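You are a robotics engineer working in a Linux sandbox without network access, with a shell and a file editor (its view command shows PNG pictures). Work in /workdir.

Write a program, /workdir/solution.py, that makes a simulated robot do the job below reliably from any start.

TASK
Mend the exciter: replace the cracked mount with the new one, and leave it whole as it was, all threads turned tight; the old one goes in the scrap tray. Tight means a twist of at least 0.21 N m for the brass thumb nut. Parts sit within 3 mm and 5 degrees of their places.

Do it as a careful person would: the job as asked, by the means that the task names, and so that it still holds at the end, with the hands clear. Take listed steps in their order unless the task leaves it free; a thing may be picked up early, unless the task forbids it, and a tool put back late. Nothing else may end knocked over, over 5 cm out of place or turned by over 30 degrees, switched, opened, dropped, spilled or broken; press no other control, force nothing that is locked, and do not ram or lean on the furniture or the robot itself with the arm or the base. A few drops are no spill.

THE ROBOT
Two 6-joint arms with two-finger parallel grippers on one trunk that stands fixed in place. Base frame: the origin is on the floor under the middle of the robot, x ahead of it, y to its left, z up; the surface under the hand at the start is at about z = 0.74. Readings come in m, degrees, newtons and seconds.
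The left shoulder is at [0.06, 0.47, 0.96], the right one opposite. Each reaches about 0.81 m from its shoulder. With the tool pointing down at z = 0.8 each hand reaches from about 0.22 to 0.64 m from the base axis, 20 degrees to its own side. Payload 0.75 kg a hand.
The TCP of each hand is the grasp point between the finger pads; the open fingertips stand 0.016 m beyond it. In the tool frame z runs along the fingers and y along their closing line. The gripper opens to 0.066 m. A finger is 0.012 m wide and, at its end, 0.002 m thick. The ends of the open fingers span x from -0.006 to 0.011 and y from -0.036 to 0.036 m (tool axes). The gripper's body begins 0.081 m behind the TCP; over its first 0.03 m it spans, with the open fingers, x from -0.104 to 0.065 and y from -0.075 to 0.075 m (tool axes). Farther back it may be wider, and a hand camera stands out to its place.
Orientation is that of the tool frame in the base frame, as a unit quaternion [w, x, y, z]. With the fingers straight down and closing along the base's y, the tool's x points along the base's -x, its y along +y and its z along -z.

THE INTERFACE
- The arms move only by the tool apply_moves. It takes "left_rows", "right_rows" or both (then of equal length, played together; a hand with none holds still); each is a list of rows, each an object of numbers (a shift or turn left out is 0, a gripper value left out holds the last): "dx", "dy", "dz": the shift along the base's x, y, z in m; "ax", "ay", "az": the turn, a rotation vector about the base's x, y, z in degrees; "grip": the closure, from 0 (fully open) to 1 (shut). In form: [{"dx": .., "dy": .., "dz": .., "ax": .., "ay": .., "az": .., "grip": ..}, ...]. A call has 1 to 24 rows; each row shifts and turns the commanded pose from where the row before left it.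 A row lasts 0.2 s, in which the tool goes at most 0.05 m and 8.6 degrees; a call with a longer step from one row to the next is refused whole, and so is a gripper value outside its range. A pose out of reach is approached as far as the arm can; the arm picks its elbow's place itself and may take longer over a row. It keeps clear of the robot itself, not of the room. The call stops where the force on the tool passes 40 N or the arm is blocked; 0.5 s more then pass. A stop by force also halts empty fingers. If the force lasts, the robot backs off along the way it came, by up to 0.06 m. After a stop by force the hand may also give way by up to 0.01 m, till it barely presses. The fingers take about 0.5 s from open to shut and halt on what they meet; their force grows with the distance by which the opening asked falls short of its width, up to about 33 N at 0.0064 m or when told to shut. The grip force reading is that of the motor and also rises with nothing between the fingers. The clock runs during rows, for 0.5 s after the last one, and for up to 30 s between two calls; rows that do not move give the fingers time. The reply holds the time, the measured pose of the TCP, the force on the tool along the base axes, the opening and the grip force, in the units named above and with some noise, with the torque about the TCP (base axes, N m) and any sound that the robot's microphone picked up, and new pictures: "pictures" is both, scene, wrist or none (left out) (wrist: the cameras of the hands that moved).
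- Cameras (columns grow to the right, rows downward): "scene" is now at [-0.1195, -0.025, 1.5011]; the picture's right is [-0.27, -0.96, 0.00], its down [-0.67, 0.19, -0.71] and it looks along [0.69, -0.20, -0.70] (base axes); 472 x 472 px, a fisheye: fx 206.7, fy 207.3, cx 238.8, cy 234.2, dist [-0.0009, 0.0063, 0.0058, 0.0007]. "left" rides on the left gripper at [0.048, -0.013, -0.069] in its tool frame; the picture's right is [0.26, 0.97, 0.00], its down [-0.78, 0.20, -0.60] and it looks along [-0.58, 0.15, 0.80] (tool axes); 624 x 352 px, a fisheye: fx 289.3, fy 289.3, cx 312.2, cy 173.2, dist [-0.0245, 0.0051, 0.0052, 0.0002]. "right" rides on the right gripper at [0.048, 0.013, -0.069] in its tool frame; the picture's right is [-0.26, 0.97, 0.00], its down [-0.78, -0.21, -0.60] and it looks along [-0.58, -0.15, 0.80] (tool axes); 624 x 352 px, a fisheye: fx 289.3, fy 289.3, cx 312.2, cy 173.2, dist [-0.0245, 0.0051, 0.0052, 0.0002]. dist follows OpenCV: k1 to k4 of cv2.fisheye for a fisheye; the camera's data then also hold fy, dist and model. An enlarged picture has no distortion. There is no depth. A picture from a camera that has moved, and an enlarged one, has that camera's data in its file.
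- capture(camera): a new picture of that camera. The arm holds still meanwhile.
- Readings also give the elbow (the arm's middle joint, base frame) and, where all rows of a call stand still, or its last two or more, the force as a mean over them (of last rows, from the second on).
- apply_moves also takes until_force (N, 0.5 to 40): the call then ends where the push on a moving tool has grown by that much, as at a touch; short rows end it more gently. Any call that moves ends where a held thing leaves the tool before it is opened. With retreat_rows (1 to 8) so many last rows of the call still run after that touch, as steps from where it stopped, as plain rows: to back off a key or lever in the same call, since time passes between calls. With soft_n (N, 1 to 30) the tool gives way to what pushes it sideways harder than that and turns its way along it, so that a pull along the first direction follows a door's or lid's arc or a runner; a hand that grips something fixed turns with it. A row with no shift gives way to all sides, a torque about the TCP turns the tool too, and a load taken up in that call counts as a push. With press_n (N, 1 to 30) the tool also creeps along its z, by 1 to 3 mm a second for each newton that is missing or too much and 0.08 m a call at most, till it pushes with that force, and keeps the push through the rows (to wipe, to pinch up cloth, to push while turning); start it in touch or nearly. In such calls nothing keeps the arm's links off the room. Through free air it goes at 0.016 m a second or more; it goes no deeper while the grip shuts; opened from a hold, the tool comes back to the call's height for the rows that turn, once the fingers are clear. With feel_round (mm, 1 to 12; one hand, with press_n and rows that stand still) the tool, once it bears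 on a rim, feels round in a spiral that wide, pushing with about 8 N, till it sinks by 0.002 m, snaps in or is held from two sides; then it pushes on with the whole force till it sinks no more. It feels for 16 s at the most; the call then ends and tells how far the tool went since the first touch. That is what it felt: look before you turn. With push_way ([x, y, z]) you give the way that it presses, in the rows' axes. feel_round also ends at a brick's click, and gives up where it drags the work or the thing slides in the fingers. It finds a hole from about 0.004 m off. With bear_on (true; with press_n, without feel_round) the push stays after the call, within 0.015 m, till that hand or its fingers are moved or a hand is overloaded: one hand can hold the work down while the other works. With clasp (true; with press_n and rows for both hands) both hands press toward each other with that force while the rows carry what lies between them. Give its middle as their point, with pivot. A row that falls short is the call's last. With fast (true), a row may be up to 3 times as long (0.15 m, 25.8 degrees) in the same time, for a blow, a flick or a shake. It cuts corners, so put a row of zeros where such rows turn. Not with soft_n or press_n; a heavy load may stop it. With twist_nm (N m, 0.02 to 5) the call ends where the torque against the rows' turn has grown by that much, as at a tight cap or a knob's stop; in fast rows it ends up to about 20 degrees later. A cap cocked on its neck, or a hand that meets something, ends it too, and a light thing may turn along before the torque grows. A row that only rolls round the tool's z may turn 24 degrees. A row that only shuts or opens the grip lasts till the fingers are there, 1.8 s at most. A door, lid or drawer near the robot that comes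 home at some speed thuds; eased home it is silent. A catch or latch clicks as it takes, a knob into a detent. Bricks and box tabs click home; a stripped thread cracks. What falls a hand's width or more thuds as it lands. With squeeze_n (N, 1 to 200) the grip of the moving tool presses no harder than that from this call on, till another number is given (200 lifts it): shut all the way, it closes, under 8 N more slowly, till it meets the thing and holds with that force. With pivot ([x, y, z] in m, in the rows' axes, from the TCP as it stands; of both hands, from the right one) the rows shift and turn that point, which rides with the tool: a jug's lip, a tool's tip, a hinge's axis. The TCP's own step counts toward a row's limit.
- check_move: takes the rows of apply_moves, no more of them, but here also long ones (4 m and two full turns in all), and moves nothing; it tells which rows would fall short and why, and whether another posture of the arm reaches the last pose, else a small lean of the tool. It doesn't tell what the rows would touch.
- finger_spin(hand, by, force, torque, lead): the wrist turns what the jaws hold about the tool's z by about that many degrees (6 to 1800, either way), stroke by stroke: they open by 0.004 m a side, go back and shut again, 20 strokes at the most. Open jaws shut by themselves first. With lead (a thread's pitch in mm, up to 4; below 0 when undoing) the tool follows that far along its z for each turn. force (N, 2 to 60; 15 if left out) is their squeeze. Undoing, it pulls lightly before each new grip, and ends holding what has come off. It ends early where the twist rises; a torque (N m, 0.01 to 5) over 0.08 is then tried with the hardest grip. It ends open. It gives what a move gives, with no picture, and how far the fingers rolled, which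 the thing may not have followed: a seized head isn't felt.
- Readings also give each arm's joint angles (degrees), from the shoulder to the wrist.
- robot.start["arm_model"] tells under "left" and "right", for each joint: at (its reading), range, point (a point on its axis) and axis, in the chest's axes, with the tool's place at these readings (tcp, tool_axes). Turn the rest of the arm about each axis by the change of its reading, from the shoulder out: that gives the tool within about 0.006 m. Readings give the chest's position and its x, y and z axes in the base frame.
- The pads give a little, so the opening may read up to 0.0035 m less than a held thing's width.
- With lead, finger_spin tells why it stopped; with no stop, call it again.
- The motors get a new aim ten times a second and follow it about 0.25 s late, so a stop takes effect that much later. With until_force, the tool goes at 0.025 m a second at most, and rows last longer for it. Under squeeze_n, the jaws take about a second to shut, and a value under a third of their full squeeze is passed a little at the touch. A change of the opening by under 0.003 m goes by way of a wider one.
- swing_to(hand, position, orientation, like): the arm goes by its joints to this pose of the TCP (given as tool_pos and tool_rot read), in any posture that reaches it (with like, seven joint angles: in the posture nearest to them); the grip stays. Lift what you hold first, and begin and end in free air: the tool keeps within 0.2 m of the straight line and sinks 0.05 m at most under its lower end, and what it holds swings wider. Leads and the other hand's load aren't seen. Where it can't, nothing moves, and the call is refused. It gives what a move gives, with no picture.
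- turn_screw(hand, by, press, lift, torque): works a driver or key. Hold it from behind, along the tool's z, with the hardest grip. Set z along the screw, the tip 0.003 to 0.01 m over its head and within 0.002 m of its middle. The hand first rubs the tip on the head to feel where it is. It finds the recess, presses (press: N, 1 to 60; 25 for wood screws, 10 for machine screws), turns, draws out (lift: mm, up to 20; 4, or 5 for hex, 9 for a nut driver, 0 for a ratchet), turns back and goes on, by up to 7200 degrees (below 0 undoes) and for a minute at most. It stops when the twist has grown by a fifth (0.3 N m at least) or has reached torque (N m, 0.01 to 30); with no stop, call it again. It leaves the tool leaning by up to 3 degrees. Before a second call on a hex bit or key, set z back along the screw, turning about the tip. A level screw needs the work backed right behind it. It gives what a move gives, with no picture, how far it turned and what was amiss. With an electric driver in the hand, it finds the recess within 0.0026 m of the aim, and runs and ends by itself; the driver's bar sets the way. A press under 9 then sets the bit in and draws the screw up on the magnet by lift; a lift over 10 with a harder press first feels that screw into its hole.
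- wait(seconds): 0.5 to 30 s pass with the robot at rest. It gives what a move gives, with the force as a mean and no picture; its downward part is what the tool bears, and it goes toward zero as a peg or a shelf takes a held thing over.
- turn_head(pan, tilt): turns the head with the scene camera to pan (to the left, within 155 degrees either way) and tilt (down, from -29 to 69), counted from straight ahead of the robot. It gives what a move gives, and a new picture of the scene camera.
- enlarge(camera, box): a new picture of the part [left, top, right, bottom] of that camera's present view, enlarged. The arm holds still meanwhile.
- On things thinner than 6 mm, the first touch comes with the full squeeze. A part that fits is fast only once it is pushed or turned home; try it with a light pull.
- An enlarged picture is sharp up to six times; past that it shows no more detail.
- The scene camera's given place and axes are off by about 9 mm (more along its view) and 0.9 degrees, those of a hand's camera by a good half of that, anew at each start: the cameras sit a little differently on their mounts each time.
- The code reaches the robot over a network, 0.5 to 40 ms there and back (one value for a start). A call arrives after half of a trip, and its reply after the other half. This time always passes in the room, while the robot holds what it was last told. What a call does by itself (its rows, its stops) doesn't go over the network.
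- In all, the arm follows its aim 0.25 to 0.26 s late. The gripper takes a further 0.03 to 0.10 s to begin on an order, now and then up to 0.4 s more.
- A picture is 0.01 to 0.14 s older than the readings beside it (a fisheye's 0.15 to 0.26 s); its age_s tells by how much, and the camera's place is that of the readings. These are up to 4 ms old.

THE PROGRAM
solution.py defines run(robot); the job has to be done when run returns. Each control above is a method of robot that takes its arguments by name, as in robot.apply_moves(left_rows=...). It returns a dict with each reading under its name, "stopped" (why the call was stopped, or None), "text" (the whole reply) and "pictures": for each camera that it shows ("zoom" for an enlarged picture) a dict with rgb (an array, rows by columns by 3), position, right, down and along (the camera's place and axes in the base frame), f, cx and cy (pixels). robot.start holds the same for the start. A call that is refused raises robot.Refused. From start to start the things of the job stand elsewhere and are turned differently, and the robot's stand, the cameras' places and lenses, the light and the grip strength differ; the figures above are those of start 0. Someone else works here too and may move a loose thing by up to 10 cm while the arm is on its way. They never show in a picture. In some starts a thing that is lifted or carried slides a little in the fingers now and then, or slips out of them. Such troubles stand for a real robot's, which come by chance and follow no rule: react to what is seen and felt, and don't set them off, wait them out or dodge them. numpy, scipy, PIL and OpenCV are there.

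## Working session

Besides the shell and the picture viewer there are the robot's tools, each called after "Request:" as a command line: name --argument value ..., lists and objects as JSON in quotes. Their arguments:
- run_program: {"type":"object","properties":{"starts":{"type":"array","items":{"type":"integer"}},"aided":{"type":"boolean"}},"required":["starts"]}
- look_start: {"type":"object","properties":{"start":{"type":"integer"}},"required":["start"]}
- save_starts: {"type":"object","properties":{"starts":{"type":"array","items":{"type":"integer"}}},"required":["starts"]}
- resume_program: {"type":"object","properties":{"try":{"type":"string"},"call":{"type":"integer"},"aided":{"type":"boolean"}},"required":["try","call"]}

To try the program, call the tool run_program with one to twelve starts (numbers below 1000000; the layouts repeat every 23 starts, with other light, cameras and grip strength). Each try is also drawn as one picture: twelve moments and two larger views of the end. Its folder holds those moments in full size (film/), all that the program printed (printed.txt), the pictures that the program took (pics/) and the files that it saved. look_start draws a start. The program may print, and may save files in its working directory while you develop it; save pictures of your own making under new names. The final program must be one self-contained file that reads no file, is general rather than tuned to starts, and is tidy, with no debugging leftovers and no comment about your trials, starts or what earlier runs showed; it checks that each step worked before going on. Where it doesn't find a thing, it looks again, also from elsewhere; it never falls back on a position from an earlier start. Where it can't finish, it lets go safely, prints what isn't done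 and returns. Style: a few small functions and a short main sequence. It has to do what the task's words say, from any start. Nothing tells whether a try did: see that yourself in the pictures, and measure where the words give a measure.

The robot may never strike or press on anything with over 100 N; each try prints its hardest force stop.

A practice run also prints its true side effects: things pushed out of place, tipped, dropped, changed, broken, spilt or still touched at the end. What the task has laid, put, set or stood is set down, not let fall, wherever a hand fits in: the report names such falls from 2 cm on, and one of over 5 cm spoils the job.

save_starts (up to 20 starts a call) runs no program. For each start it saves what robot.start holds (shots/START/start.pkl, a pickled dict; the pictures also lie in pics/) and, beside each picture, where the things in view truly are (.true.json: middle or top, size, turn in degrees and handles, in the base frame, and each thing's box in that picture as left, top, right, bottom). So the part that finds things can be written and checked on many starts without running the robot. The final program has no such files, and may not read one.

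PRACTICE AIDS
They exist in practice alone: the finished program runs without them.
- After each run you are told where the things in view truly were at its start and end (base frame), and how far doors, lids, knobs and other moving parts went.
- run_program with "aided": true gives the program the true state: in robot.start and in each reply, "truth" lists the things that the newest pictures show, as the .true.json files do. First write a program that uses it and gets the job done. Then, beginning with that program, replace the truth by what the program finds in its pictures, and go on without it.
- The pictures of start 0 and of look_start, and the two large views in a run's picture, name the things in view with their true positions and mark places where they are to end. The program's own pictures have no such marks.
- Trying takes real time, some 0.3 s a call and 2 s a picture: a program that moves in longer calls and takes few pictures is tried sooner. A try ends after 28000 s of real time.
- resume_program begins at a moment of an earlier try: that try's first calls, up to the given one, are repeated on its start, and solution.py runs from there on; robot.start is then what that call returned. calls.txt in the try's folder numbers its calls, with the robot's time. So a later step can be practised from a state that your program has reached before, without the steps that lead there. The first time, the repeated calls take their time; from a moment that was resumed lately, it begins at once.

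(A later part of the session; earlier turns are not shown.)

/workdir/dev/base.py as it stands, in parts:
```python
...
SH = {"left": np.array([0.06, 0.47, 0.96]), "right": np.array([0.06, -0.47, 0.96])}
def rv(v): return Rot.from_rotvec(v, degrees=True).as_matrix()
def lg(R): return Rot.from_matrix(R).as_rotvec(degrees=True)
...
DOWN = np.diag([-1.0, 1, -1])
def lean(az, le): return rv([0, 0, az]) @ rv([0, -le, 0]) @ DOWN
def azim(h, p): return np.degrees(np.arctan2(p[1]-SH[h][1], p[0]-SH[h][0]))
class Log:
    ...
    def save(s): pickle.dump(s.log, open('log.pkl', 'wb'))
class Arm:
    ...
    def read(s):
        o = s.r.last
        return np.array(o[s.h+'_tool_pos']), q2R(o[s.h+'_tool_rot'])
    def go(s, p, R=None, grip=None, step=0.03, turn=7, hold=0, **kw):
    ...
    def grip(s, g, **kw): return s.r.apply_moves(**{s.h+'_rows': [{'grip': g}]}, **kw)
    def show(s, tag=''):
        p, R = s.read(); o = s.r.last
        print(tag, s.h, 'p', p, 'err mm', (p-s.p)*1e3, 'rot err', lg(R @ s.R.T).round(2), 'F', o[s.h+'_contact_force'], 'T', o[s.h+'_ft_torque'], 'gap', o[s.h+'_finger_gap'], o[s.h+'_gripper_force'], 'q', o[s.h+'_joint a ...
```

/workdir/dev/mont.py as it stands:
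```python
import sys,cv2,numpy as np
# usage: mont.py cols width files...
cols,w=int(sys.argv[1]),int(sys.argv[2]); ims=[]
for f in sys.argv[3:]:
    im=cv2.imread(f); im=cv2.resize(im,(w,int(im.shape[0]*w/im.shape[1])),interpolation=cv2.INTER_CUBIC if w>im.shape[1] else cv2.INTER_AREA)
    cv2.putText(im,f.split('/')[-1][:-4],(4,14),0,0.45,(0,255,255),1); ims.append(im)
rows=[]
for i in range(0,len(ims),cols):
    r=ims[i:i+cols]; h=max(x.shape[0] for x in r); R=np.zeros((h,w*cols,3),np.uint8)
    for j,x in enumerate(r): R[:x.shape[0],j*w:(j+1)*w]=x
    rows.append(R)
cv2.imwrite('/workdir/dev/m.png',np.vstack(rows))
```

View /workdir/dev/m2.png

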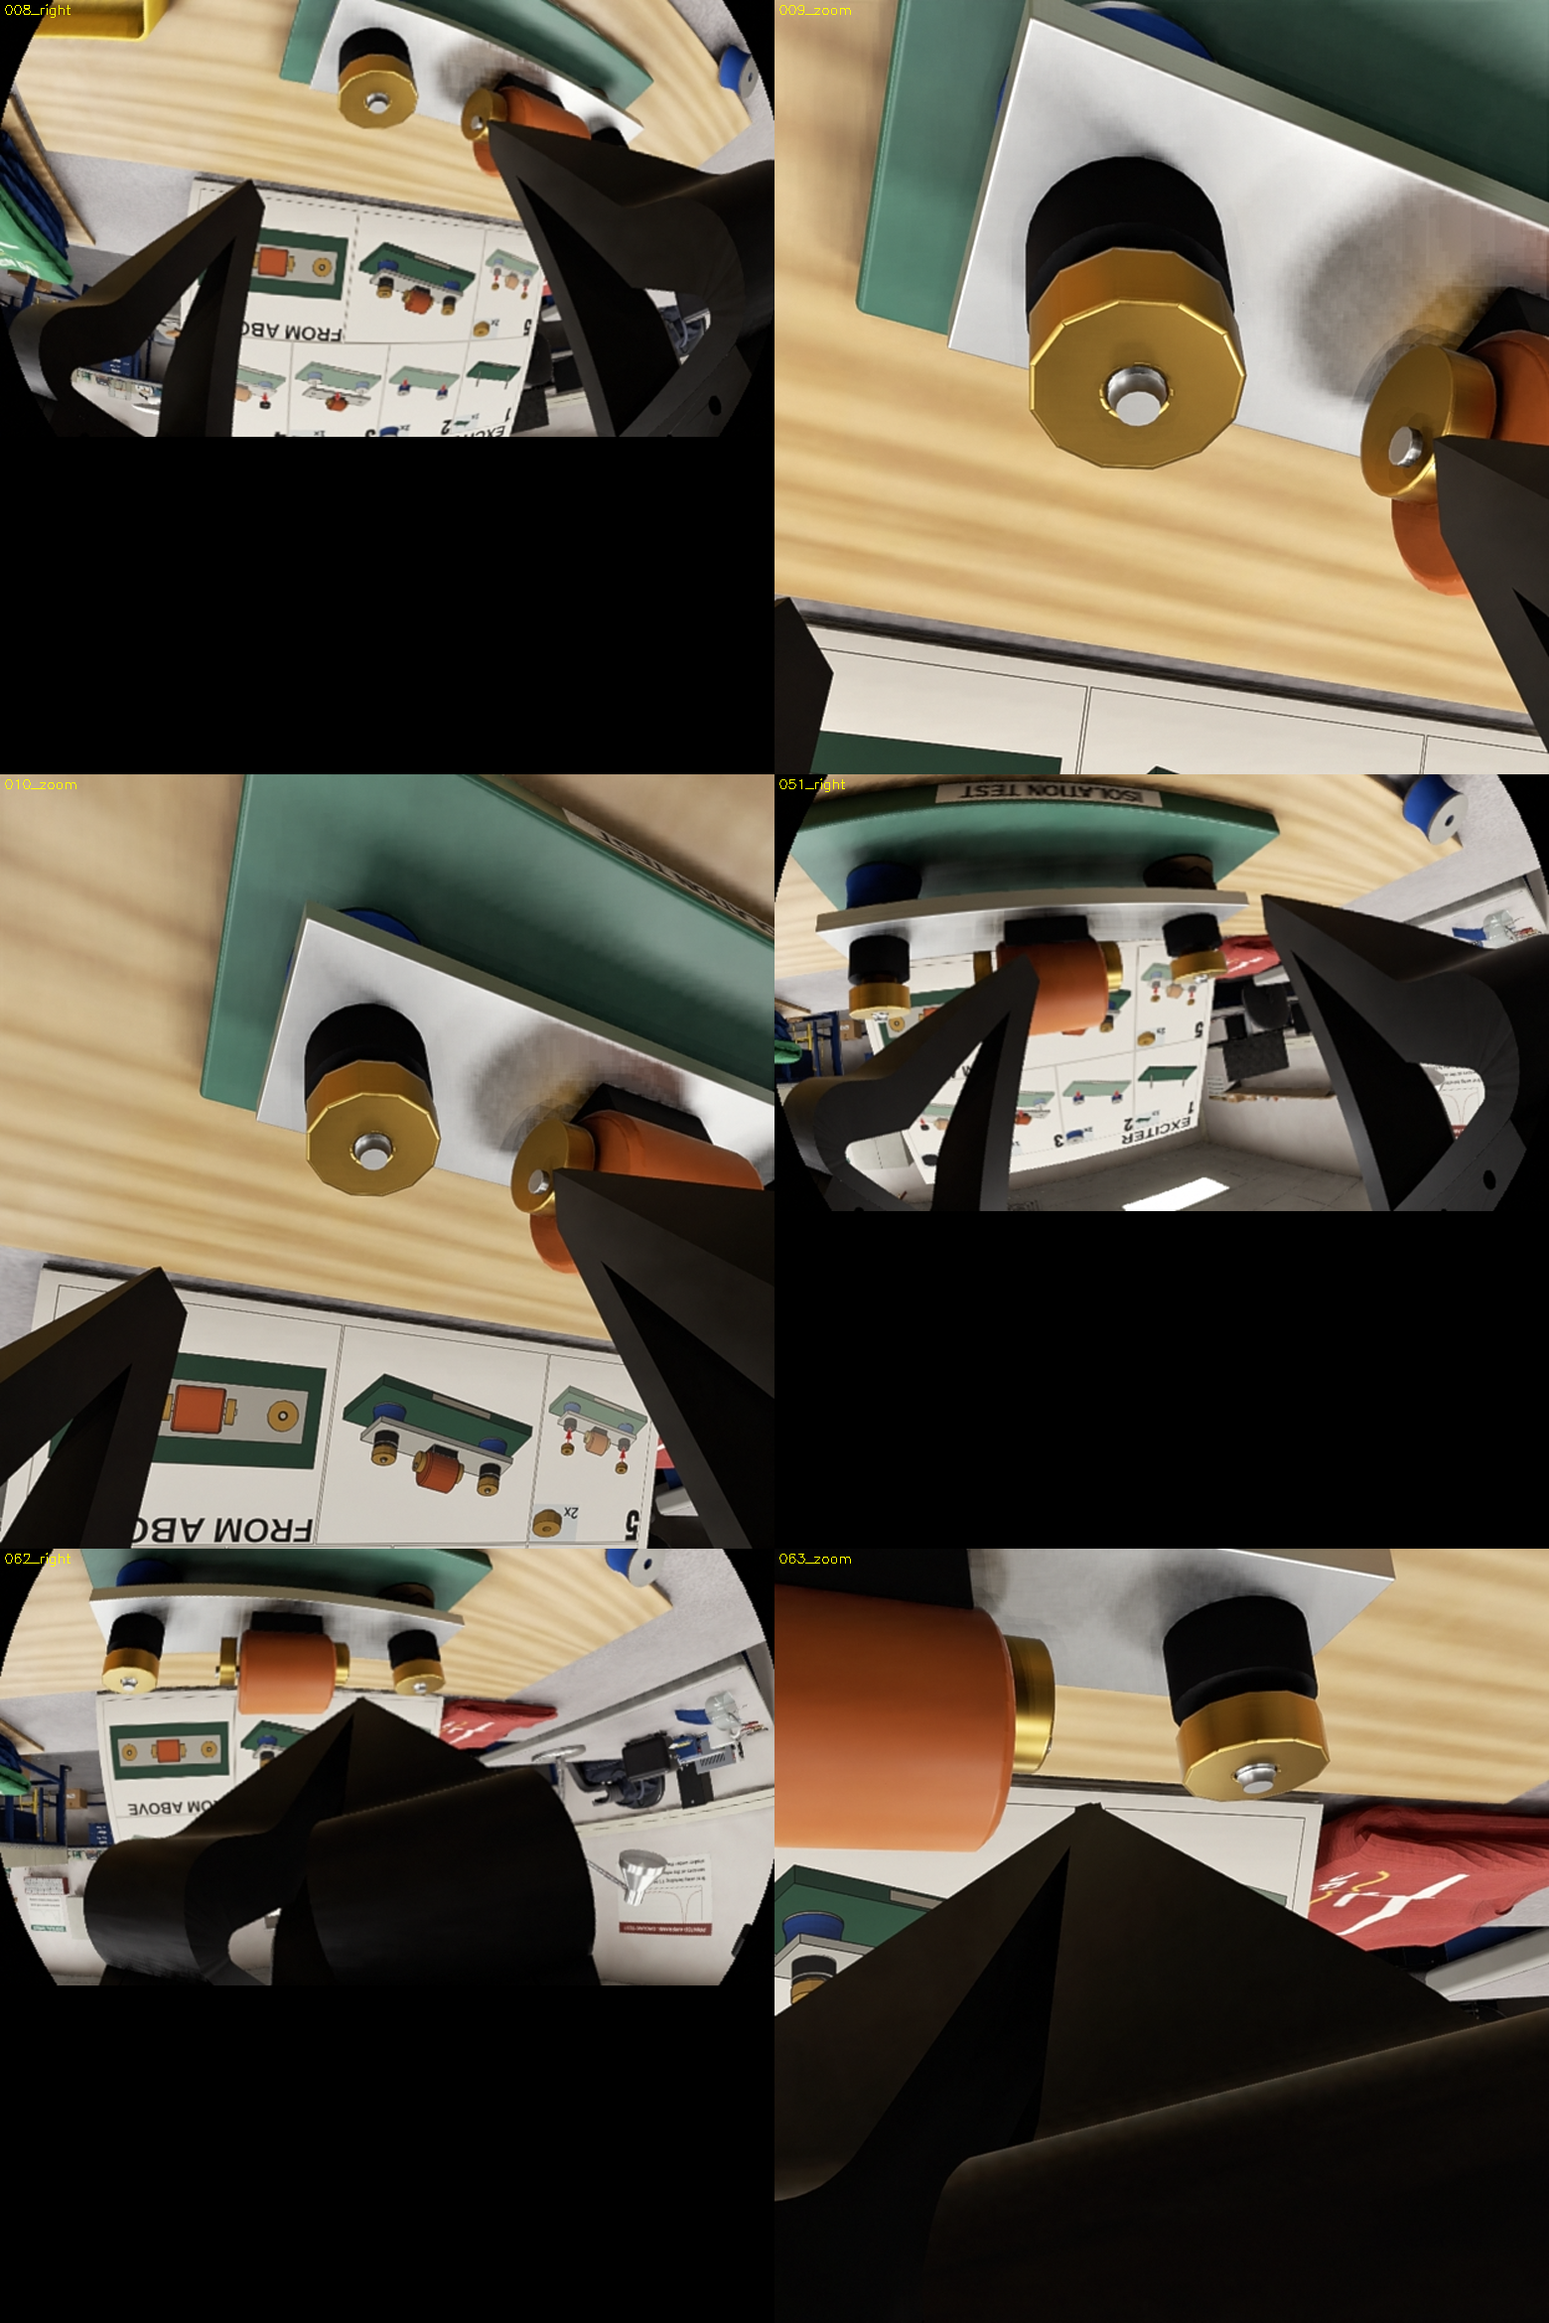

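View /workdir/dev/m.png

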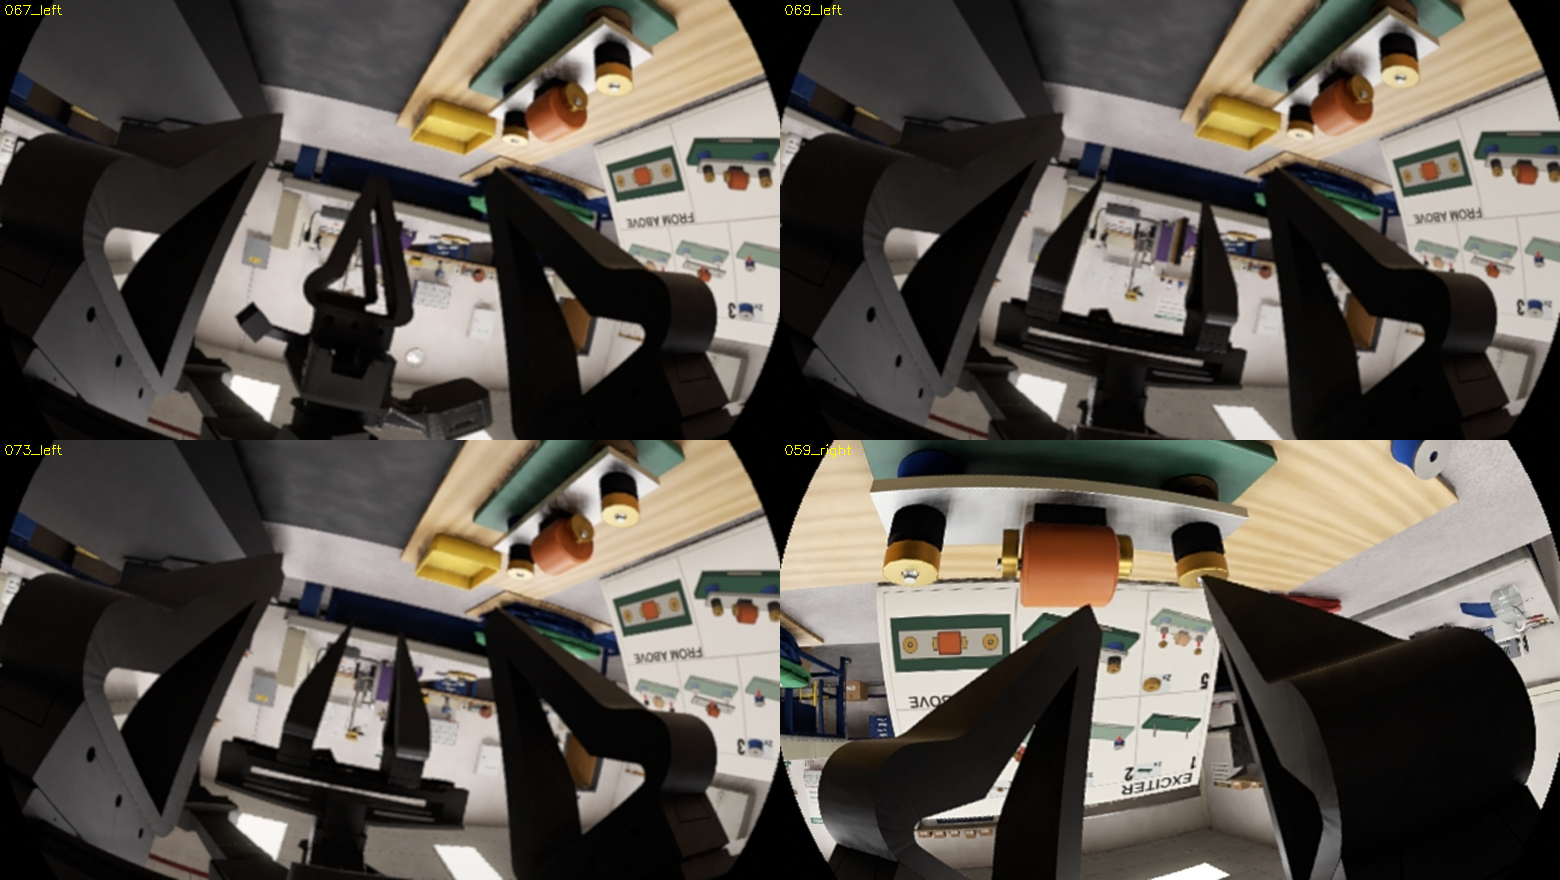

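```bash
cd /workdir; cat >> dev/base.py <<'EOF'
class Kin:
    def __init__(s, m):
        keep = [i for i, a in enumerate(m['axis']) if np.any(a)]
        s.keep = keep
        s.q0 = np.array(m['at'])[keep]; s.pt = np.array(m['point'])[keep]+[0, 0, 0.96]
        s.ax = np.array(m['axis'])[keep]; s.ax /= np.linalg.norm(s.ax, axis=1)[:, None]
        s.p0 = np.array(m['tcp'])+[0, 0, 0.96]; s.R0 = Rot.from_matrix(np.array(m['tool_axes']).T).as_matrix()
    def fk(s, q, full=False):
        R, t = np.eye(3), np.zeros(3); A, P = [], []
        for a, c, Rj in zip(s.ax, s.pt, rv(s.ax*(np.asarray(q)-s.q0)[:, None])):
            A.append(R @ a); P.append(R @ c+t)
            t = t+R @ (c-Rj @ c); R = R @ Rj
        p = R @ s.p0+t; A = np.array(A); P = np.array(P)
        J = np.vstack([np.cross(A, p-P).T*np.pi/180, A.T])
        return (p, R @ s.R0, J, A, P) if full else (p, R @ s.R0, J)
    def ik(s, p, R, q):
        q = np.array(q, float)
        for _ in range(30):
            p1, R1, J = s.fk(q)
            e = np.r_[p-p1, lg(R @ R1.T)]
            d = np.linalg.solve(J, e); d *= min(1, 15/np.abs(d).max()) if np.abs(d).max() > 0 else 1
            q += d
            if np.abs(d).max() < 1e-4: break
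        return q
EOF
cat > dev/e2.py <<'EOF'
def run(robot):
    r = Log(robot); L, R = Arm(r, 'left'), Arm(r, 'right')
    rec = []
    try:
        L.go([0.3, 0.33, 1.0]); L.show()
        K = Kin(robot.start['arm_model']['right'])
        nut = np.array([0.495, -0.1, 0.92])
        az = azim('right', nut)
        R.go(nut, lean(az, 22), hold=2); R.show()
        qr = lambda: K.ik(*R.read(), np.array(r.last['right_joint angles'])[K.keep])
        q0 = K.ik(R.p, R.R, qr())
        def cmd(q, hold=0):
            p, M, _ = K.fk(q); R.go(p, M, hold=hold)
            o = r.last
            J = K.fk(qr())[2].copy(); J[:3] *= 180/np.pi
            rec.append(np.r_[o['clock'], q, qr(), J.T @ np.r_[o['right_contact_force'], o['right_ft_torque']], np.array(o['right_joint angles'])[K.keep]])
        amp = np.array([1, 1, 1, 2, 2, 2.])
        for x in np.r_[np.arange(0, 3, 0.15), np.arange(3, -3, -0.15), np.arange(-3, 2, 0.15)]:
            cmd(q0+x*amp)
        for i in range(8): cmd(q0+2*amp, hold=4)
        for x in np.r_[np.arange(2, -3, -1), np.arange(-3, 3, 1), 3]:
            cmd(q0+x*amp); cmd(q0+x*amp)
        for x in np.r_[np.arange(3, -1, -0.05)]:
            cmd(q0+x*amp)
    finally:
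        r.save(); np.save('rec.npy', rec)
EOF
cat dev/base.py dev/e2.py > solution.py
```

```text
(no output)
```

Request:
run_program --starts '[0,7]'

```text
start 0: the program ran to its end; ended at 162 s after 208 calls; force stops 0; side effects: none; picture: runs/006_start0/film.png
truly, at the start (base frame, m): exciter bed middle [0.495, -0.085, 0.791], turned -90.0 degrees; motor platform middle [0.495, -0.085, 0.817], turned -90.0 degrees; mount middle [0.381, 0.117, 0.759], turned -5.0 degrees; top bush middle [0.495, -0.007, 0.805], turned -90.0 degrees; mount middle [0.495, -0.163, 0.778], turned -90.0 degrees; top bush middle [0.495, -0.163, 0.805], turned -90.0 degrees; brass thumb nut middle [0.495, -0.007, 0.82], turned -90.0 degrees; brass thumb nut middle [0.495, -0.163, 0.82], turned -90.0 degrees; cracked mount middle [0.495, -0.007, 0.778], turned -90.0 degrees; scrap tray top [0.47, -0.33, 0.756], turned -90.0 degrees; scrap tray middle [0.47, -0.33, 0.767], turned -90.0 degrees; exciter repair board middle [0.53, -0.085, 0.746], turned -90.0 degrees
truly, at the end (base frame, m): exciter bed middle [0.495, -0.085, 0.791], turned -90.0 degrees; motor platform middle [0.495, -0.085, 0.817], turned -90.0 degrees; mount middle [0.381, 0.117, 0.759], turned -5.0 degrees; top bush middle [0.495, -0.007, 0.805], turned -90.0 degrees; mount middle [0.495, -0.163, 0.778], turned -90.0 degrees; top bush middle [0.495, -0.163, 0.805], turned -90.0 degrees; brass thumb nut middle [0.495, -0.007, 0.82], turned -90.0 degrees; brass thumb nut middle [0.495, -0.163, 0.82], turned -90.0 degrees; scrap tray top [0.47, -0.33, 0.756], turned -90.0 degrees; exciter repair board middle [0.53, -0.085, 0.746], turned -90.0 degrees; scrap tray middle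 [0.47, -0.33, 0.767], turned -90.0 degrees; exciter leaflet middle [0.785, -0.052, 0.873], turned -90.0 degrees
 left p [0.3005 0.3269 1.0014] err mm [ 0.5 -3.1  1.4] rot err [-0.23  0.69 -0.11] F [8.6, -5.1, 3.2] T [0.17, 0.16, -0.02] gap 0.066 0.0 q [30.6, -12.9, 0.0, 115.4, 0.3, 78.7, 30.4]
 right p [ 0.4915 -0.1043  0.9182] err mm [-3.5 -4.3 -1.8] rot err [0.09 0.78 0.1 ] F [-8.9, -5.9, -0.1] T [-0.23, 0.2, 0.03] gap 0.0659 0.1 q [40.0, 30.7, 0.0, 75.5, 0.8, 52.4, -0.8]

start 7: the program ran to its end; ended at 161 s after 208 calls; force stops 0; side effects: none; picture: runs/006_start7/film.png
truly, at the start (base frame, m): exciter bed middle [0.493, -0.077, 0.791], turned -90.0 degrees; motor platform middle [0.493, -0.077, 0.817], turned -90.0 degrees; mount middle [0.461, 0.203, 0.764], turned 117.0 degrees; top bush middle [0.494, 0.001, 0.805], turned -90.0 degrees; mount middle [0.493, -0.155, 0.778], turned -90.0 degrees; top bush middle [0.493, -0.155, 0.805], turned -90.0 degrees; brass thumb nut middle [0.494, 0.001, 0.82], turned -90.0 degrees; brass thumb nut middle [0.493, -0.155, 0.82], turned -90.0 degrees; cracked mount middle [0.494, 0.001, 0.778], turned -90.0 degrees; scrap tray top [0.466, -0.321, 0.756], turned -90.0 degrees; scrap tray middle [0.466, -0.321, 0.767], turned -90.0 degrees; exciter repair board middle [0.528, -0.077, 0.746], turned -90.0 degrees
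truly, at the end (base frame, m): exciter bed middle [0.493, -0.077, 0.791], turned -90.0 degrees; motor platform middle [0.493, -0.077, 0.817], turned -90.0 degrees; mount middle [0.461, 0.203, 0.764], turned 117.0 degrees; top bush middle [0.494, 0.001, 0.805], turned -90.0 degrees; top bush middle [0.493, -0.155, 0.805], turned -90.0 degrees; brass thumb nut middle [0.494, 0.001, 0.82], turned -90.0 degrees; brass thumb nut middle [0.493, -0.155, 0.82], turned -90.0 degrees; cracked mount middle [0.494, 0.001, 0.778], turned -90.0 degrees; scrap tray top [0.466, -0.321, 0.756], turned -90.0 degrees; exciter repair board middle [0.528, -0.077, 0.746], turned -90.0 degrees; scrap tray middle [0.466, -0.321, 0.767], turned -90.0 degrees; exciter leaflet middle [0.783, -0.118, 0.873], turned -89.0 degrees
 left p [0.3    0.3287 1.0042] err mm [ 0.  -1.3  4.2] rot err [-0.34  0.69 -0.11] F [7.5, -4.7, 3.1] T [0.08, 0.16, 0.0] gap 0.0661 0.1 q [30.2, -13.2, 0.0, 115.1, 0.4, 79.3, 29.9]
 right p [ 0.4892 -0.103   0.9187] err mm [-5.8 -3.  -1.3] rot err [0.09 1.02 0.24] F [-5.1, -4.2, 1.1] T [-0.27, 0.17, -0.01] gap 0.0661 0.1 q [40.2, 30.6, 0.0, 75.5, 1.1, 52.7, -0.9]
```

```bash
cd /workdir; python3 -c "import matplotlib" ; cat > dev/plot.py <<'EOF'
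import numpy as np,cv2
COL=[(0,0,200),(200,0,0),(0,140,0),(0,140,220),(160,0,160),(0,0,0)]
def panel(series,title='',w=480,h=230,line=True):
    im=np.full((h,w,3),255,np.uint8)
    X=np.concatenate([s[0] for s in series]);Y=np.concatenate([s[1] for s in series])
    x0,x1,y0,y1=X.min(),X.max()+1e-9,Y.min(),Y.max()+1e-9
    f=lambda x,y:np.c_[40+(np.asarray(x)-x0)/(x1-x0)*(w-50),h-18-(np.asarray(y)-y0)/(y1-y0)*(h-36)].astype(np.int32)
    if y0<0<y1: cv2.polylines(im,[f([x0,x1],[0,0])],False,(200,200,200))
    for s,c in zip(series,COL):
        P=f(s[0],s[1])
        if line: cv2.polylines(im,[P],False,c,1,cv2.LINE_AA)
        else: [cv2.circle(im,tuple(map(int,p)),2,c,-1) for p in P]
    for t,p in ((title,(60,12)),('%.3g'%y1,(0,22)),('%.3g'%y0,(0,h-18)),('%.3g'%x0,(36,h-3)),('%.3g'%x1,(w-45,h-3))): cv2.putText(im,t,p,0,0.4,(0,0,0),1)
    return im
def save(ps,cols,f='/workdir/dev/m.png'):
    while len(ps)%cols: ps.append(ps[0]*0+255)
    cv2.imwrite(f,np.vstack([np.hstack(ps[i:i+cols]) for i in range(0,len(ps),cols)]))
EOF
cd dev; python3 -c "
from plot import *
ps=[]
a=np.load('../runs/006_start0/rec.npy');b=np.load('../runs/006_start7/rec.npy')
n=np.arange(len(a))
for j in range(6):
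    ps.append(panel([(n,a[:,1+j]),(n,a[:,7+j]),(n,b[:,7+j])],'q%d cmd/meas'%j))
    ps.append(panel([(n,a[:,1+j]-a[:,7+j]),(n,b[:,1+j]-b[:,7+j])],'cmd-meas'))
    ps.append(panel([(x[:,1+j]-x[:,7+j],x[:,13+j]) for x in (a,b)],'tau vs err',line=False,w=300))
save(ps,3)
print(np.abs(a[:,7:13]-a[:,19:25]).max(0))
"
```

```text
[0.08943965 0.14135582 0.23815087 0.21278986 0.23469649 0.28785512]Traceback (most recent call last):
  File "<string>", line 1, in <module>
    import matplotlib
ModuleNotFoundError: No module named 'matplotlib'
```

View /workdir/dev/m.png

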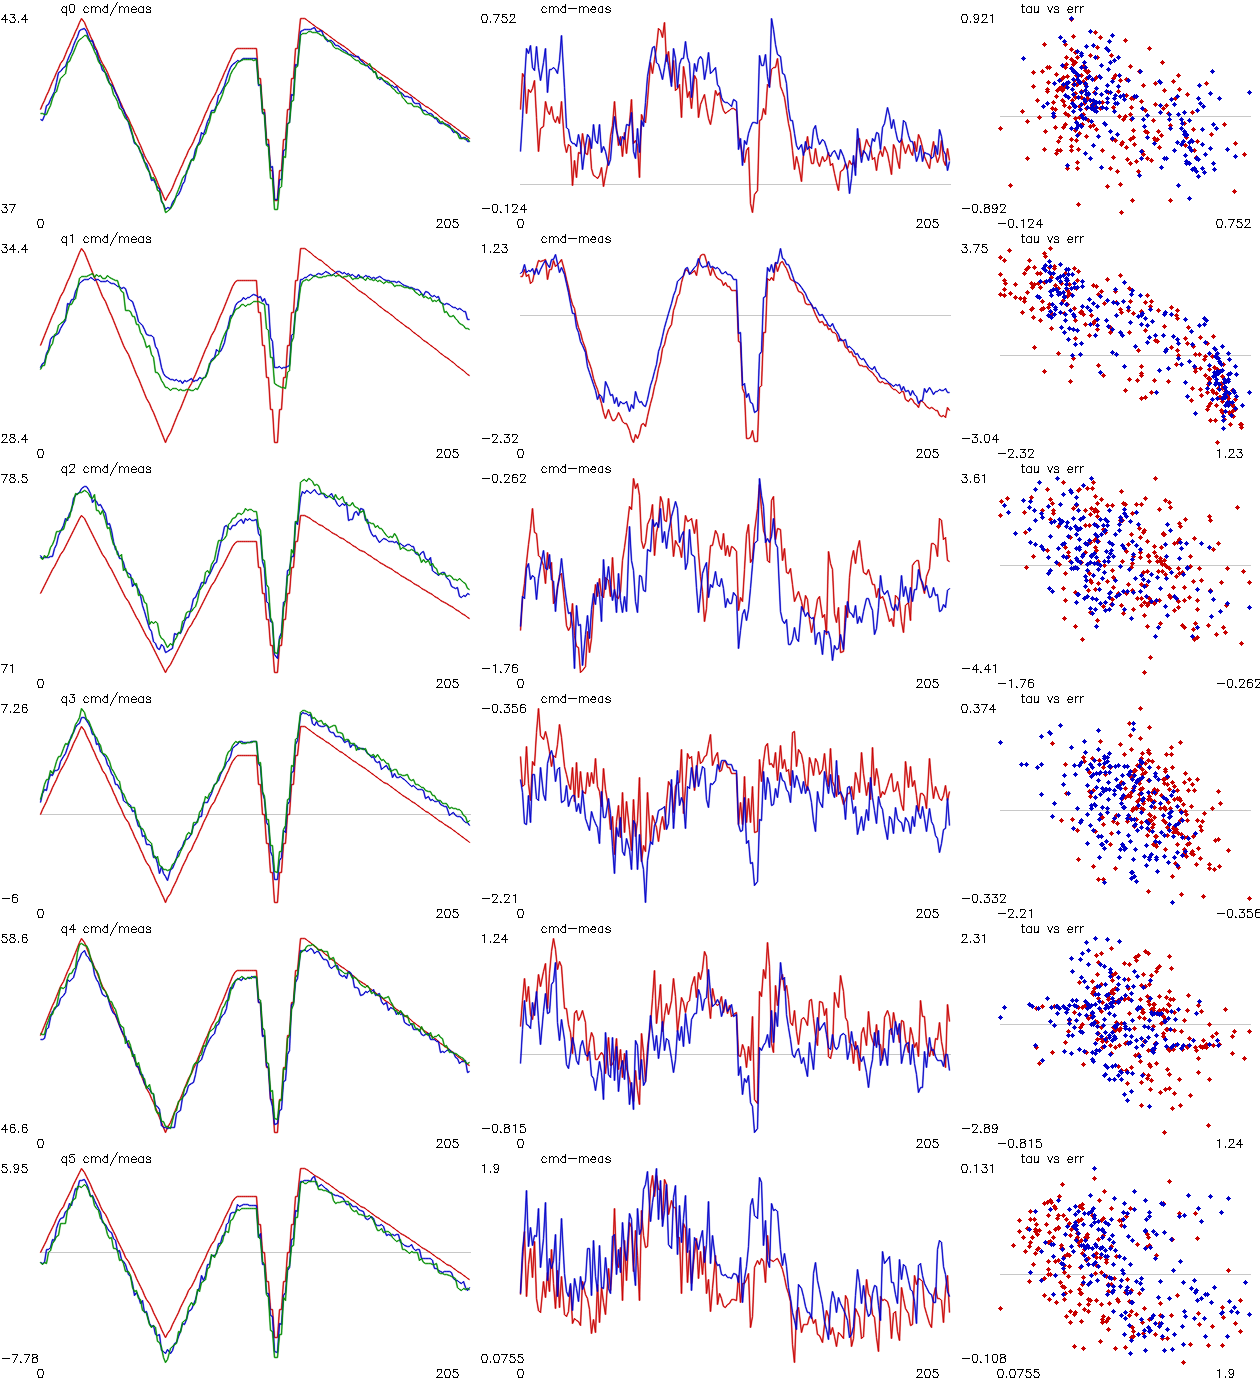

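```bash
cd /workdir; cat > dev/e3.py <<'EOF'
def run(robot):
    r = Log(robot); A = dict(left=Arm(r, 'left'), right=Arm(r, 'right')); L, R = A['left'], A['right']
    bed = np.array([t for t in robot.start['truth'] if t['name'] == 'exciter bed'][0]['centre'])
    rng = np.random.default_rng(1)
    try:
        L.go([0.3, 0.36, 1.0]); R.go([0.3, -0.36, 1.0])
        r.turn_head(pan=0, tilt=50)
        r.enlarge(camera='scene', box=[146, 146, 326, 326])
        nut = bed+[0, -0.08, 0.12]
        R.go(nut, lean(azim('right', nut), 22), hold=2)
        def stat(tag, f, n=12):
            P = []
            for i in range(n):
                f(i); p, M = R.read(); P.append(np.r_[p*1e3, lg(M @ R.R.T)])
            D = np.diff(P, axis=0); print(tag, 'step mean', D.mean(0).round(2), 'sd', D.std(0).round(2), 'abs sd', np.std(P, 0).round(2), 'clock', r.last['clock'])
        stat('zero', lambda i: r.apply_moves(right_rows=[{}]))
        stat('tiny', lambda i: r.apply_moves(right_rows=[{'dz': 1e-5*(-1)**i}]))
        stat('0.2mm', lambda i: r.apply_moves(right_rows=[{'dx': 2e-4*(-1)**i}]))
        stat('1mm', lambda i: r.apply_moves(right_rows=[{'dx': 1e-3*(-1)**i}]))
        stat('1mm x5rows', lambda i: r.apply_moves(right_rows=[{'dx': 2e-4*(-1)**i}]*5))
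        stat('1mm+hold', lambda i: r.apply_moves(right_rows=[{'dx': 1e-3*(-1)**i}, {}, {}, {}]))
        stat('grip', lambda i: r.apply_moves(right_rows=[{'grip': 0.2*(i % 2)}]))
        stat('wait', lambda i: r.wait(seconds=0.5))
        stat('other', lambda i: r.apply_moves(left_rows=[{'dx': 1e-2*(-1)**i}]))
        stat('uf', lambda i: r.apply_moves(right_rows=[{'dx': 2e-4*(-1)**i}], until_force=30))
        R.go([0.3, -0.36, 1.0], DOWN, grip=0)
        for h, sg in (('right', -1), ('left', 1)):
            a = A[h]; n = 0
            while n < 16:
                c = bed+[rng.uniform(-0.04, 0.02), sg*rng.uniform(-0.06, 0.12), rng.uniform(0.095, 0.14)]
                M = lean(azim(h, c)+rng.uniform(-45, 45), rng.uniform(0, 32))
                if np.linalg.norm(c-0.2*M[:, 2]-SH[h]) > 0.595: continue
                a.go(c, M, hold=2); r.capture(camera=h); n += 1
            a.go(bed+[-0.12, sg*0.22, 0.1], lean(0, 10), hold=2)
            for g in (0, 0.3, 0.55, 0.8, 1):
                a.grip(g); r.wait(seconds=0.5); r.capture(camera=h)
                if g == 0: r.enlarge(camera=h, box=[137, 0, 487, 350])
            a.go([0.3, sg*0.36, 1.0], DOWN, grip=0)
    finally:
        r.save()
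EOF
cat dev/base.py dev/e3.py > solution.py
```

```text
(no output)
```

Request:
run_program --starts '[0,3,11,13]' --aided true

```text
start 0: the program ran to its end; ended at 218 s after 226 calls; force stops 0; side effects: none; picture: runs/007_start0/film.png
truly, at the start (base frame, m): exciter bed middle [0.495, -0.085, 0.791], turned -90.0 degrees; motor platform middle [0.495, -0.085, 0.817], turned -90.0 degrees; mount middle [0.381, 0.117, 0.759], turned -5.0 degrees; top bush middle [0.495, -0.007, 0.805], turned -90.0 degrees; mount middle [0.495, -0.163, 0.778], turned -90.0 degrees; top bush middle [0.495, -0.163, 0.805], turned -90.0 degrees; brass thumb nut middle [0.495, -0.007, 0.82], turned -90.0 degrees; brass thumb nut middle [0.495, -0.163, 0.82], turned -90.0 degrees; cracked mount middle [0.495, -0.007, 0.778], turned -90.0 degrees; scrap tray top [0.47, -0.33, 0.756], turned -90.0 degrees; scrap tray middle [0.47, -0.33, 0.767], turned -90.0 degrees; exciter repair board middle [0.53, -0.085, 0.746], turned -90.0 degrees
truly, at the end (base frame, m): exciter bed middle [0.495, -0.085, 0.791], turned -90.0 degrees; motor platform middle [0.495, -0.085, 0.817], turned -90.0 degrees; mount middle [0.381, 0.117, 0.759], turned -5.0 degrees; top bush middle [0.495, -0.007, 0.805], turned -90.0 degrees; mount middle [0.495, -0.163, 0.778], turned -90.0 degrees; top bush middle [0.495, -0.163, 0.805], turned -90.0 degrees; brass thumb nut middle [0.495, -0.007, 0.82], turned -90.0 degrees; brass thumb nut middle [0.495, -0.163, 0.82], turned -90.0 degrees; cracked mount middle [0.495, -0.007, 0.778], turned -90.0 degrees; scrap tray top [0.47, -0.33, 0.756], turned -90.0 degrees; scrap tray middle [0.47, -0.33, 0.767], turned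 -90.0 degrees; exciter repair board middle [0.53, -0.085, 0.746], turned -90.0 degrees
zero step mean [ 0.08  0.1   0.06  0.01 -0.01  0.01] sd [0.06 0.09 0.13 0.03 0.03 0.03] abs sd [0.3  0.37 0.26 0.05 0.04 0.06] clock 16.9
tiny step mean [ 0.    0.05 -0.04  0.01  0.    0.  ] sd [0.07 0.05 0.05 0.03 0.01 0.01] abs sd [0.06 0.19 0.13 0.05 0.02 0.01] clock 25.6
0.2mm step mean [-0.01 -0.02 -0.09 -0.01  0.01  0.01] sd [0.05 0.04 0.05 0.04 0.03 0.02] abs sd [0.07 0.1  0.35 0.06 0.05 0.03] clock 34.2
1mm step mean [ 0.03 -0.01 -0.01 -0.    0.01  0.01] sd [0.04 0.05 0.03 0.02 0.03 0.03] abs sd [0.08 0.06 0.05 0.03 0.05 0.05] clock 42.9
1mm x5rows step mean [ 0.02 -0.04 -0.05  0.01  0.01  0.  ] sd [0.1  0.11 0.1  0.02 0.04 0.01] abs sd [0.13 0.1  0.25 0.04 0.07 0.01] clock 61.1
1mm+hold step mean [ 0.05 -0.04 -0.03  0.    0.    0.  ] sd [0.07 0.09 0.06 0.04 0.05 0.01] abs sd [0.21 0.21 0.14 0.04 0.05 0.01] clock 77.0
grip step mean [-0.09  0.05 -0.16  0.03  0.01 -0.  ] sd [0.47 0.55 0.52 0.19 0.16 0.18] abs sd [0.38 0.43 0.69 0.13 0.08 0.18] clock 87.6
wait step mean [ 0.   -0.01 -0.01 -0.01  0.01 -0.  ] sd [0.   0.03 0.03 0.03 0.03 0.01] abs sd [0.   0.05 0.04 0.05 0.05 0.01] clock 99.8
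other step mean [ 0.   -0.01  0.01  0.01  0.    0.  ] sd [0.   0.05 0.03 0.03 0.01 0.01] abs sd [0.   0.05 0.03 0.04 0.01 0.01] clock 108.4
uf step mean [ 0.01 -0.01  0.02  0.    0.    0.  ] sd [0.03 0.07 0.04 0.   0.   0.  ] abs sd [0.04 0.07 0.06 0.   0.   0.  ] clock 117.1

start 3: the program ran to its end; ended at 223 s after 226 calls; force stops 0; side effects: none; picture: runs/007_start3/film.png
truly, at the start (base frame, m): exciter bed middle [0.495, 0.015, 0.791], turned -90.0 degrees; motor platform middle [0.495, 0.015, 0.817], turned -90.0 degrees; mount middle [0.398, 0.285, 0.764], turned -51.0 degrees; top bush middle [0.495, 0.093, 0.805], turned -90.0 degrees; mount middle [0.495, -0.063, 0.778], turned -90.0 degrees; brass thumb nut middle [0.495, 0.093, 0.82], turned -90.0 degrees; cracked mount middle [0.495, 0.093, 0.778], turned -90.0 degrees; scrap tray top [0.47, -0.23, 0.756], turned -90.0 degrees; exciter repair board middle [0.53, 0.015, 0.746], turned -90.0 degrees
truly, at the end (base frame, m): exciter bed middle [0.495, 0.015, 0.791], turned -90.0 degrees; motor platform middle [0.495, 0.015, 0.817], turned -90.0 degrees; mount middle [0.398, 0.285, 0.764], turned -51.0 degrees; top bush middle [0.495, 0.093, 0.805], turned -90.0 degrees; mount middle [0.495, -0.063, 0.778], turned -90.0 degrees; top bush middle [0.495, -0.063, 0.805], turned -90.0 degrees; brass thumb nut middle [0.495, 0.093, 0.82], turned -90.0 degrees; brass thumb nut middle [0.495, -0.063, 0.82], turned -90.0 degrees; cracked mount middle [0.495, 0.093, 0.778], turned -90.0 degrees; scrap tray top [0.47, -0.23, 0.756], turned -90.0 degrees; scrap tray middle [0.47, -0.23, 0.767], turned -90.0 degrees
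zero step mean [ 0.04  0.09  0.01  0.   -0.01 -0.  ] sd [0.06 0.05 0.05 0.01 0.03 0.  ] abs sd [0.14 0.3  0.06 0.02 0.05 0.  ] clock 18.8
tiny step mean [0.03 0.1  0.   0.01 0.   0.01] sd [0.04 0.13 0.07 0.05 0.02 0.04] abs sd [0.12 0.41 0.08 0.04 0.02 0.06] clock 27.6
0.2mm step mean [-0.01  0.02 -0.08  0.    0.    0.  ] sd [0.05 0.06 0.06 0.   0.   0.  ] abs sd [0.06 0.07 0.29 0.   0.   0.  ] clock 36.4
1mm step mean [ 0.01  0.05 -0.03  0.    0.    0.  ] sd [0.03 0.05 0.09 0.   0.   0.  ] abs sd [0.04 0.2  0.09 0.   0.   0.  ] clock 45.2
1mm x5rows step mean [-0.01 -0.02 -0.17 -0.02  0.02  0.  ] sd [0.19 0.11 0.31 0.04 0.04 0.01] abs sd [0.2  0.15 0.67 0.07 0.08 0.  ] clock 63.6
1mm+hold step mean [-0.04  0.01 -0.09 -0.   -0.    0.01] sd [0.13 0.12 0.24 0.02 0.04 0.03] abs sd [0.15 0.09 0.33 0.01 0.03 0.03] clock 79.7
grip step mean [-0.01  0.   -0.04  0.    0.    0.  ] sd [0.03 0.04 0.06 0.   0.   0.  ] abs sd [0.03 0.04 0.14 0.   0.   0.  ] clock 91.1
wait step mean [ 0.   -0.01 -0.01 -0.01  0.01 -0.01] sd [0.   0.03 0.03 0.05 0.02 0.03] abs sd [0.   0.05 0.05 0.06 0.04 0.06] clock 103.4
other step mean [-0.01 -0.01 -0.02  0.01  0.01  0.  ] sd [0.03 0.03 0.04 0.02 0.04 0.01] abs sd [0.04 0.04 0.05 0.03 0.06 0.01] clock 112.2
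uf step mean [0.01 0.   0.   0.   0.   0.  ] sd [0.07 0.09 0.12 0.   0.   0.  ] abs sd [0.09 0.1  0.14 0.   0.   0.  ] clock 121.1

start 11: the program ran to its end; ended at 220 s after 226 calls; force stops 0; side effects: none; picture: runs/007_start11/film.png
truly, at the start (base frame, m): exciter bed middle [0.495, 0.015, 0.791], turned -90.0 degrees; motor platform middle [0.495, 0.015, 0.817], turned -90.0 degrees; mount middle [0.436, 0.271, 0.764], turned 131.0 degrees; top bush middle [0.495, 0.093, 0.805], turned -90.0 degrees; mount middle [0.495, -0.063, 0.778], turned -90.0 degrees; top bush middle [0.495, -0.063, 0.805], turned -90.0 degrees; brass thumb nut middle [0.495, 0.093, 0.82], turned -90.0 degrees; brass thumb nut middle [0.495, -0.063, 0.82], turned -90.0 degrees; cracked mount middle [0.495, 0.093, 0.778], turned -90.0 degrees; scrap tray top [0.47, -0.23, 0.756], turned -90.0 degrees; scrap tray middle [0.47, -0.23, 0.767], turned -90.0 degrees; exciter repair board middle [0.53, 0.015, 0.746], turned -90.0 degrees
truly, at the end (base frame, m): exciter bed middle [0.495, 0.015, 0.791], turned -90.0 degrees; motor platform middle [0.495, 0.015, 0.817], turned -90.0 degrees; mount middle [0.436, 0.271, 0.764], turned 131.0 degrees; top bush middle [0.495, 0.093, 0.805], turned -90.0 degrees; mount middle [0.495, -0.063, 0.778], turned -90.0 degrees; top bush middle [0.495, -0.063, 0.805], turned -90.0 degrees; brass thumb nut middle [0.495, 0.093, 0.82], turned -90.0 degrees; brass thumb nut middle [0.495, -0.063, 0.82], turned -90.0 degrees; cracked mount middle [0.495, 0.093, 0.778], turned -90.0 degrees; scrap tray top [0.47, -0.23, 0.756], turned -90.0 degrees; scrap tray middle [0.47, -0.23, 0.767], turned -90.0 degrees
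zero step mean [ 0.02  0.06 -0.04  0.   -0.01 -0.  ] sd [0.04 0.06 0.05 0.01 0.03 0.  ] abs sd [0.06 0.21 0.14 0.02 0.05 0.  ] clock 17.8
tiny step mean [ 0.    0.05 -0.08 -0.01  0.01  0.01] sd [0.13 0.07 0.06 0.01 0.03 0.03] abs sd [0.14 0.16 0.27 0.02 0.03 0.04] clock 26.5
0.2mm step mean [ 0.01  0.01 -0.07  0.    0.    0.  ] sd [0.07 0.03 0.04 0.   0.   0.  ] abs sd [0.08 0.05 0.24 0.   0.   0.  ] clock 35.2
1mm step mean [ 0.01 -0.01 -0.06 -0.01  0.01 -0.  ] sd [0.05 0.07 0.06 0.04 0.02 0.  ] abs sd [0.05 0.04 0.23 0.07 0.03 0.01] clock 43.9
1mm x5rows step mean [ 0.   -0.01 -0.09  0.    0.    0.  ] sd [0.04 0.03 0.03 0.   0.   0.  ] abs sd [0.04 0.05 0.3  0.   0.   0.  ] clock 62.2
1mm+hold step mean [-0.02  0.01 -0.08 -0.    0.01  0.  ] sd [0.04 0.07 0.04 0.01 0.03 0.  ] abs sd [0.05 0.09 0.29 0.02 0.05 0.  ] clock 78.2
grip step mean [ 0.01 -0.08 -0.17 -0.02 -0.01  0.01] sd [0.14 0.27 0.46 0.04 0.1  0.02] abs sd [0.13 0.34 0.64 0.08 0.07 0.03] clock 89.1
wait step mean [-0.04  0.06  0.05 -0.   -0.    0.01] sd [0.05 0.05 0.07 0.01 0.   0.03] abs sd [0.1  0.23 0.19 0.01 0.   0.05] clock 101.3
other step mean [-0.02  0.02  0.    0.    0.    0.  ] sd [0.04 0.04 0.   0.   0.   0.  ] abs sd [0.08 0.06 0.   0.   0.   0.  ] clock 110.0
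uf step mean [-0.03 -0.02 -0.01 -0.01  0.01 -0.  ] sd [0.06 0.06 0.03 0.04 0.02 0.  ] abs sd [0.08 0.06 0.03 0.07 0.03 0.01] clock 118.7

start 13: the program ran to its end; ended at 220 s after 226 calls; force stops 0; side effects: none; picture: runs/007_start13/film.png
truly, at the start (base frame, m): exciter bed middle [0.495, 0.015, 0.791], turned -90.0 degrees; motor platform middle [0.495, 0.015, 0.817], turned -90.0 degrees; mount middle [0.379, 0.13, 0.758], turned -179.0 degrees; top bush middle [0.495, 0.093, 0.805], turned -90.0 degrees; mount middle [0.495, -0.063, 0.778], turned -90.0 degrees; top bush middle [0.495, -0.063, 0.805], turned -90.0 degrees; brass thumb nut middle [0.495, 0.093, 0.82], turned -90.0 degrees; brass thumb nut middle [0.495, -0.063, 0.82], turned -90.0 degrees; cracked mount middle [0.495, 0.093, 0.778], turned -90.0 degrees; scrap tray top [0.47, -0.23, 0.756], turned -90.0 degrees; scrap tray middle [0.47, -0.23, 0.767], turned -90.0 degrees; exciter repair board middle [0.53, 0.015, 0.746], turned -90.0 degrees
truly, at the end (base frame, m): exciter bed middle [0.495, 0.015, 0.791], turned -90.0 degrees; motor platform middle [0.495, 0.015, 0.817], turned -90.0 degrees; mount middle [0.379, 0.13, 0.758], turned -179.0 degrees; top bush middle [0.495, 0.093, 0.805], turned -90.0 degrees; mount middle [0.495, -0.063, 0.778], turned -90.0 degrees; top bush middle [0.495, -0.063, 0.805], turned -90.0 degrees; brass thumb nut middle [0.495, 0.093, 0.82], turned -90.0 degrees; brass thumb nut middle [0.495, -0.063, 0.82], turned -90.0 degrees; cracked mount middle [0.495, 0.093, 0.778], turned -90.0 degrees; scrap tray top [0.47, -0.23, 0.756], turned -90.0 degrees; scrap tray middle [0.47, -0.23, 0.767], turned -90.0 degrees
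zero step mean [ 0.    0.09 -0.02 -0.   -0.    0.01] sd [0.07 0.05 0.06 0.01 0.   0.03] abs sd [0.06 0.32 0.08 0.01 0.   0.05] clock 18.1
tiny step mean [-0.03  0.04 -0.11  0.    0.    0.  ] sd [0.06 0.05 0.1  0.   0.   0.  ] abs sd [0.14 0.12 0.44 0.   0.   0.  ] clock 26.9
0.2mm step mean [-0.05  0.   -0.11 -0.    0.01  0.  ] sd [0.07 0.09 0.11 0.01 0.03 0.  ] abs sd [0.14 0.11 0.35 0.01 0.03 0.  ] clock 35.6
1mm step mean [ 0.    0.03 -0.1  -0.01  0.01 -0.  ] sd [0.07 0.04 0.07 0.04 0.02 0.  ] abs sd [0.05 0.09 0.31 0.04 0.02 0.  ] clock 44.4
1mm x5rows step mean [-0.02 -0.01 -0.13 -0.02  0.01  0.01] sd [0.06 0.11 0.11 0.05 0.03 0.03] abs sd [0.12 0.13 0.51 0.08 0.06 0.04] clock 62.8
1mm+hold step mean [-0.01  0.   -0.08 -0.    0.01  0.  ] sd [0.07 0.06 0.09 0.01 0.03 0.  ] abs sd [0.09 0.05 0.22 0.01 0.03 0.  ] clock 78.7
grip step mean [-0.01  0.   -0.03  0.    0.    0.  ] sd [0.03 0.06 0.04 0.   0.   0.  ] abs sd [0.03 0.05 0.1  0.   0.   0.  ] clock 88.9
wait step mean [ 0.01  0.    0.   -0.    0.01  0.  ] sd [0.03 0.   0.04 0.01 0.03 0.  ] abs sd [0.03 0.   0.04 0.02 0.05 0.  ] clock 101.2
other step mean [-0.01 -0.01 -0.02  0.    0.    0.  ] sd [0.05 0.03 0.04 0.   0.   0.  ] abs sd [0.05 0.04 0.06 0.   0.   0.  ] clock 109.9
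uf step mean [-0.02 -0.01 -0.06 -0.    0.01  0.  ] sd [0.04 0.07 0.06 0.01 0.03 0.  ] abs sd [0.08 0.08 0.22 0.02 0.04 0.  ] clock 118.7
```

```bash
cd /workdir; python3 dev/mont.py 5 312 $(for s in 1 2 3 4 5 6 7 8 9 10 11 12 13 14 15 16 17 18 19 23; do echo shots/$s/pics/000_right.png; done); cp dev/m.png dev/m2.png; python3 dev/mont.py 4 390 $(for s in 0 3 11 13; do ls runs/007_start$s/pics/*zoom.png | head -1; done) $(for s in 0 3 11 13; do ls runs/007_start$s/pics/*right.png | sed -n '3p;8p'; done)
```

```text
(no output)
```

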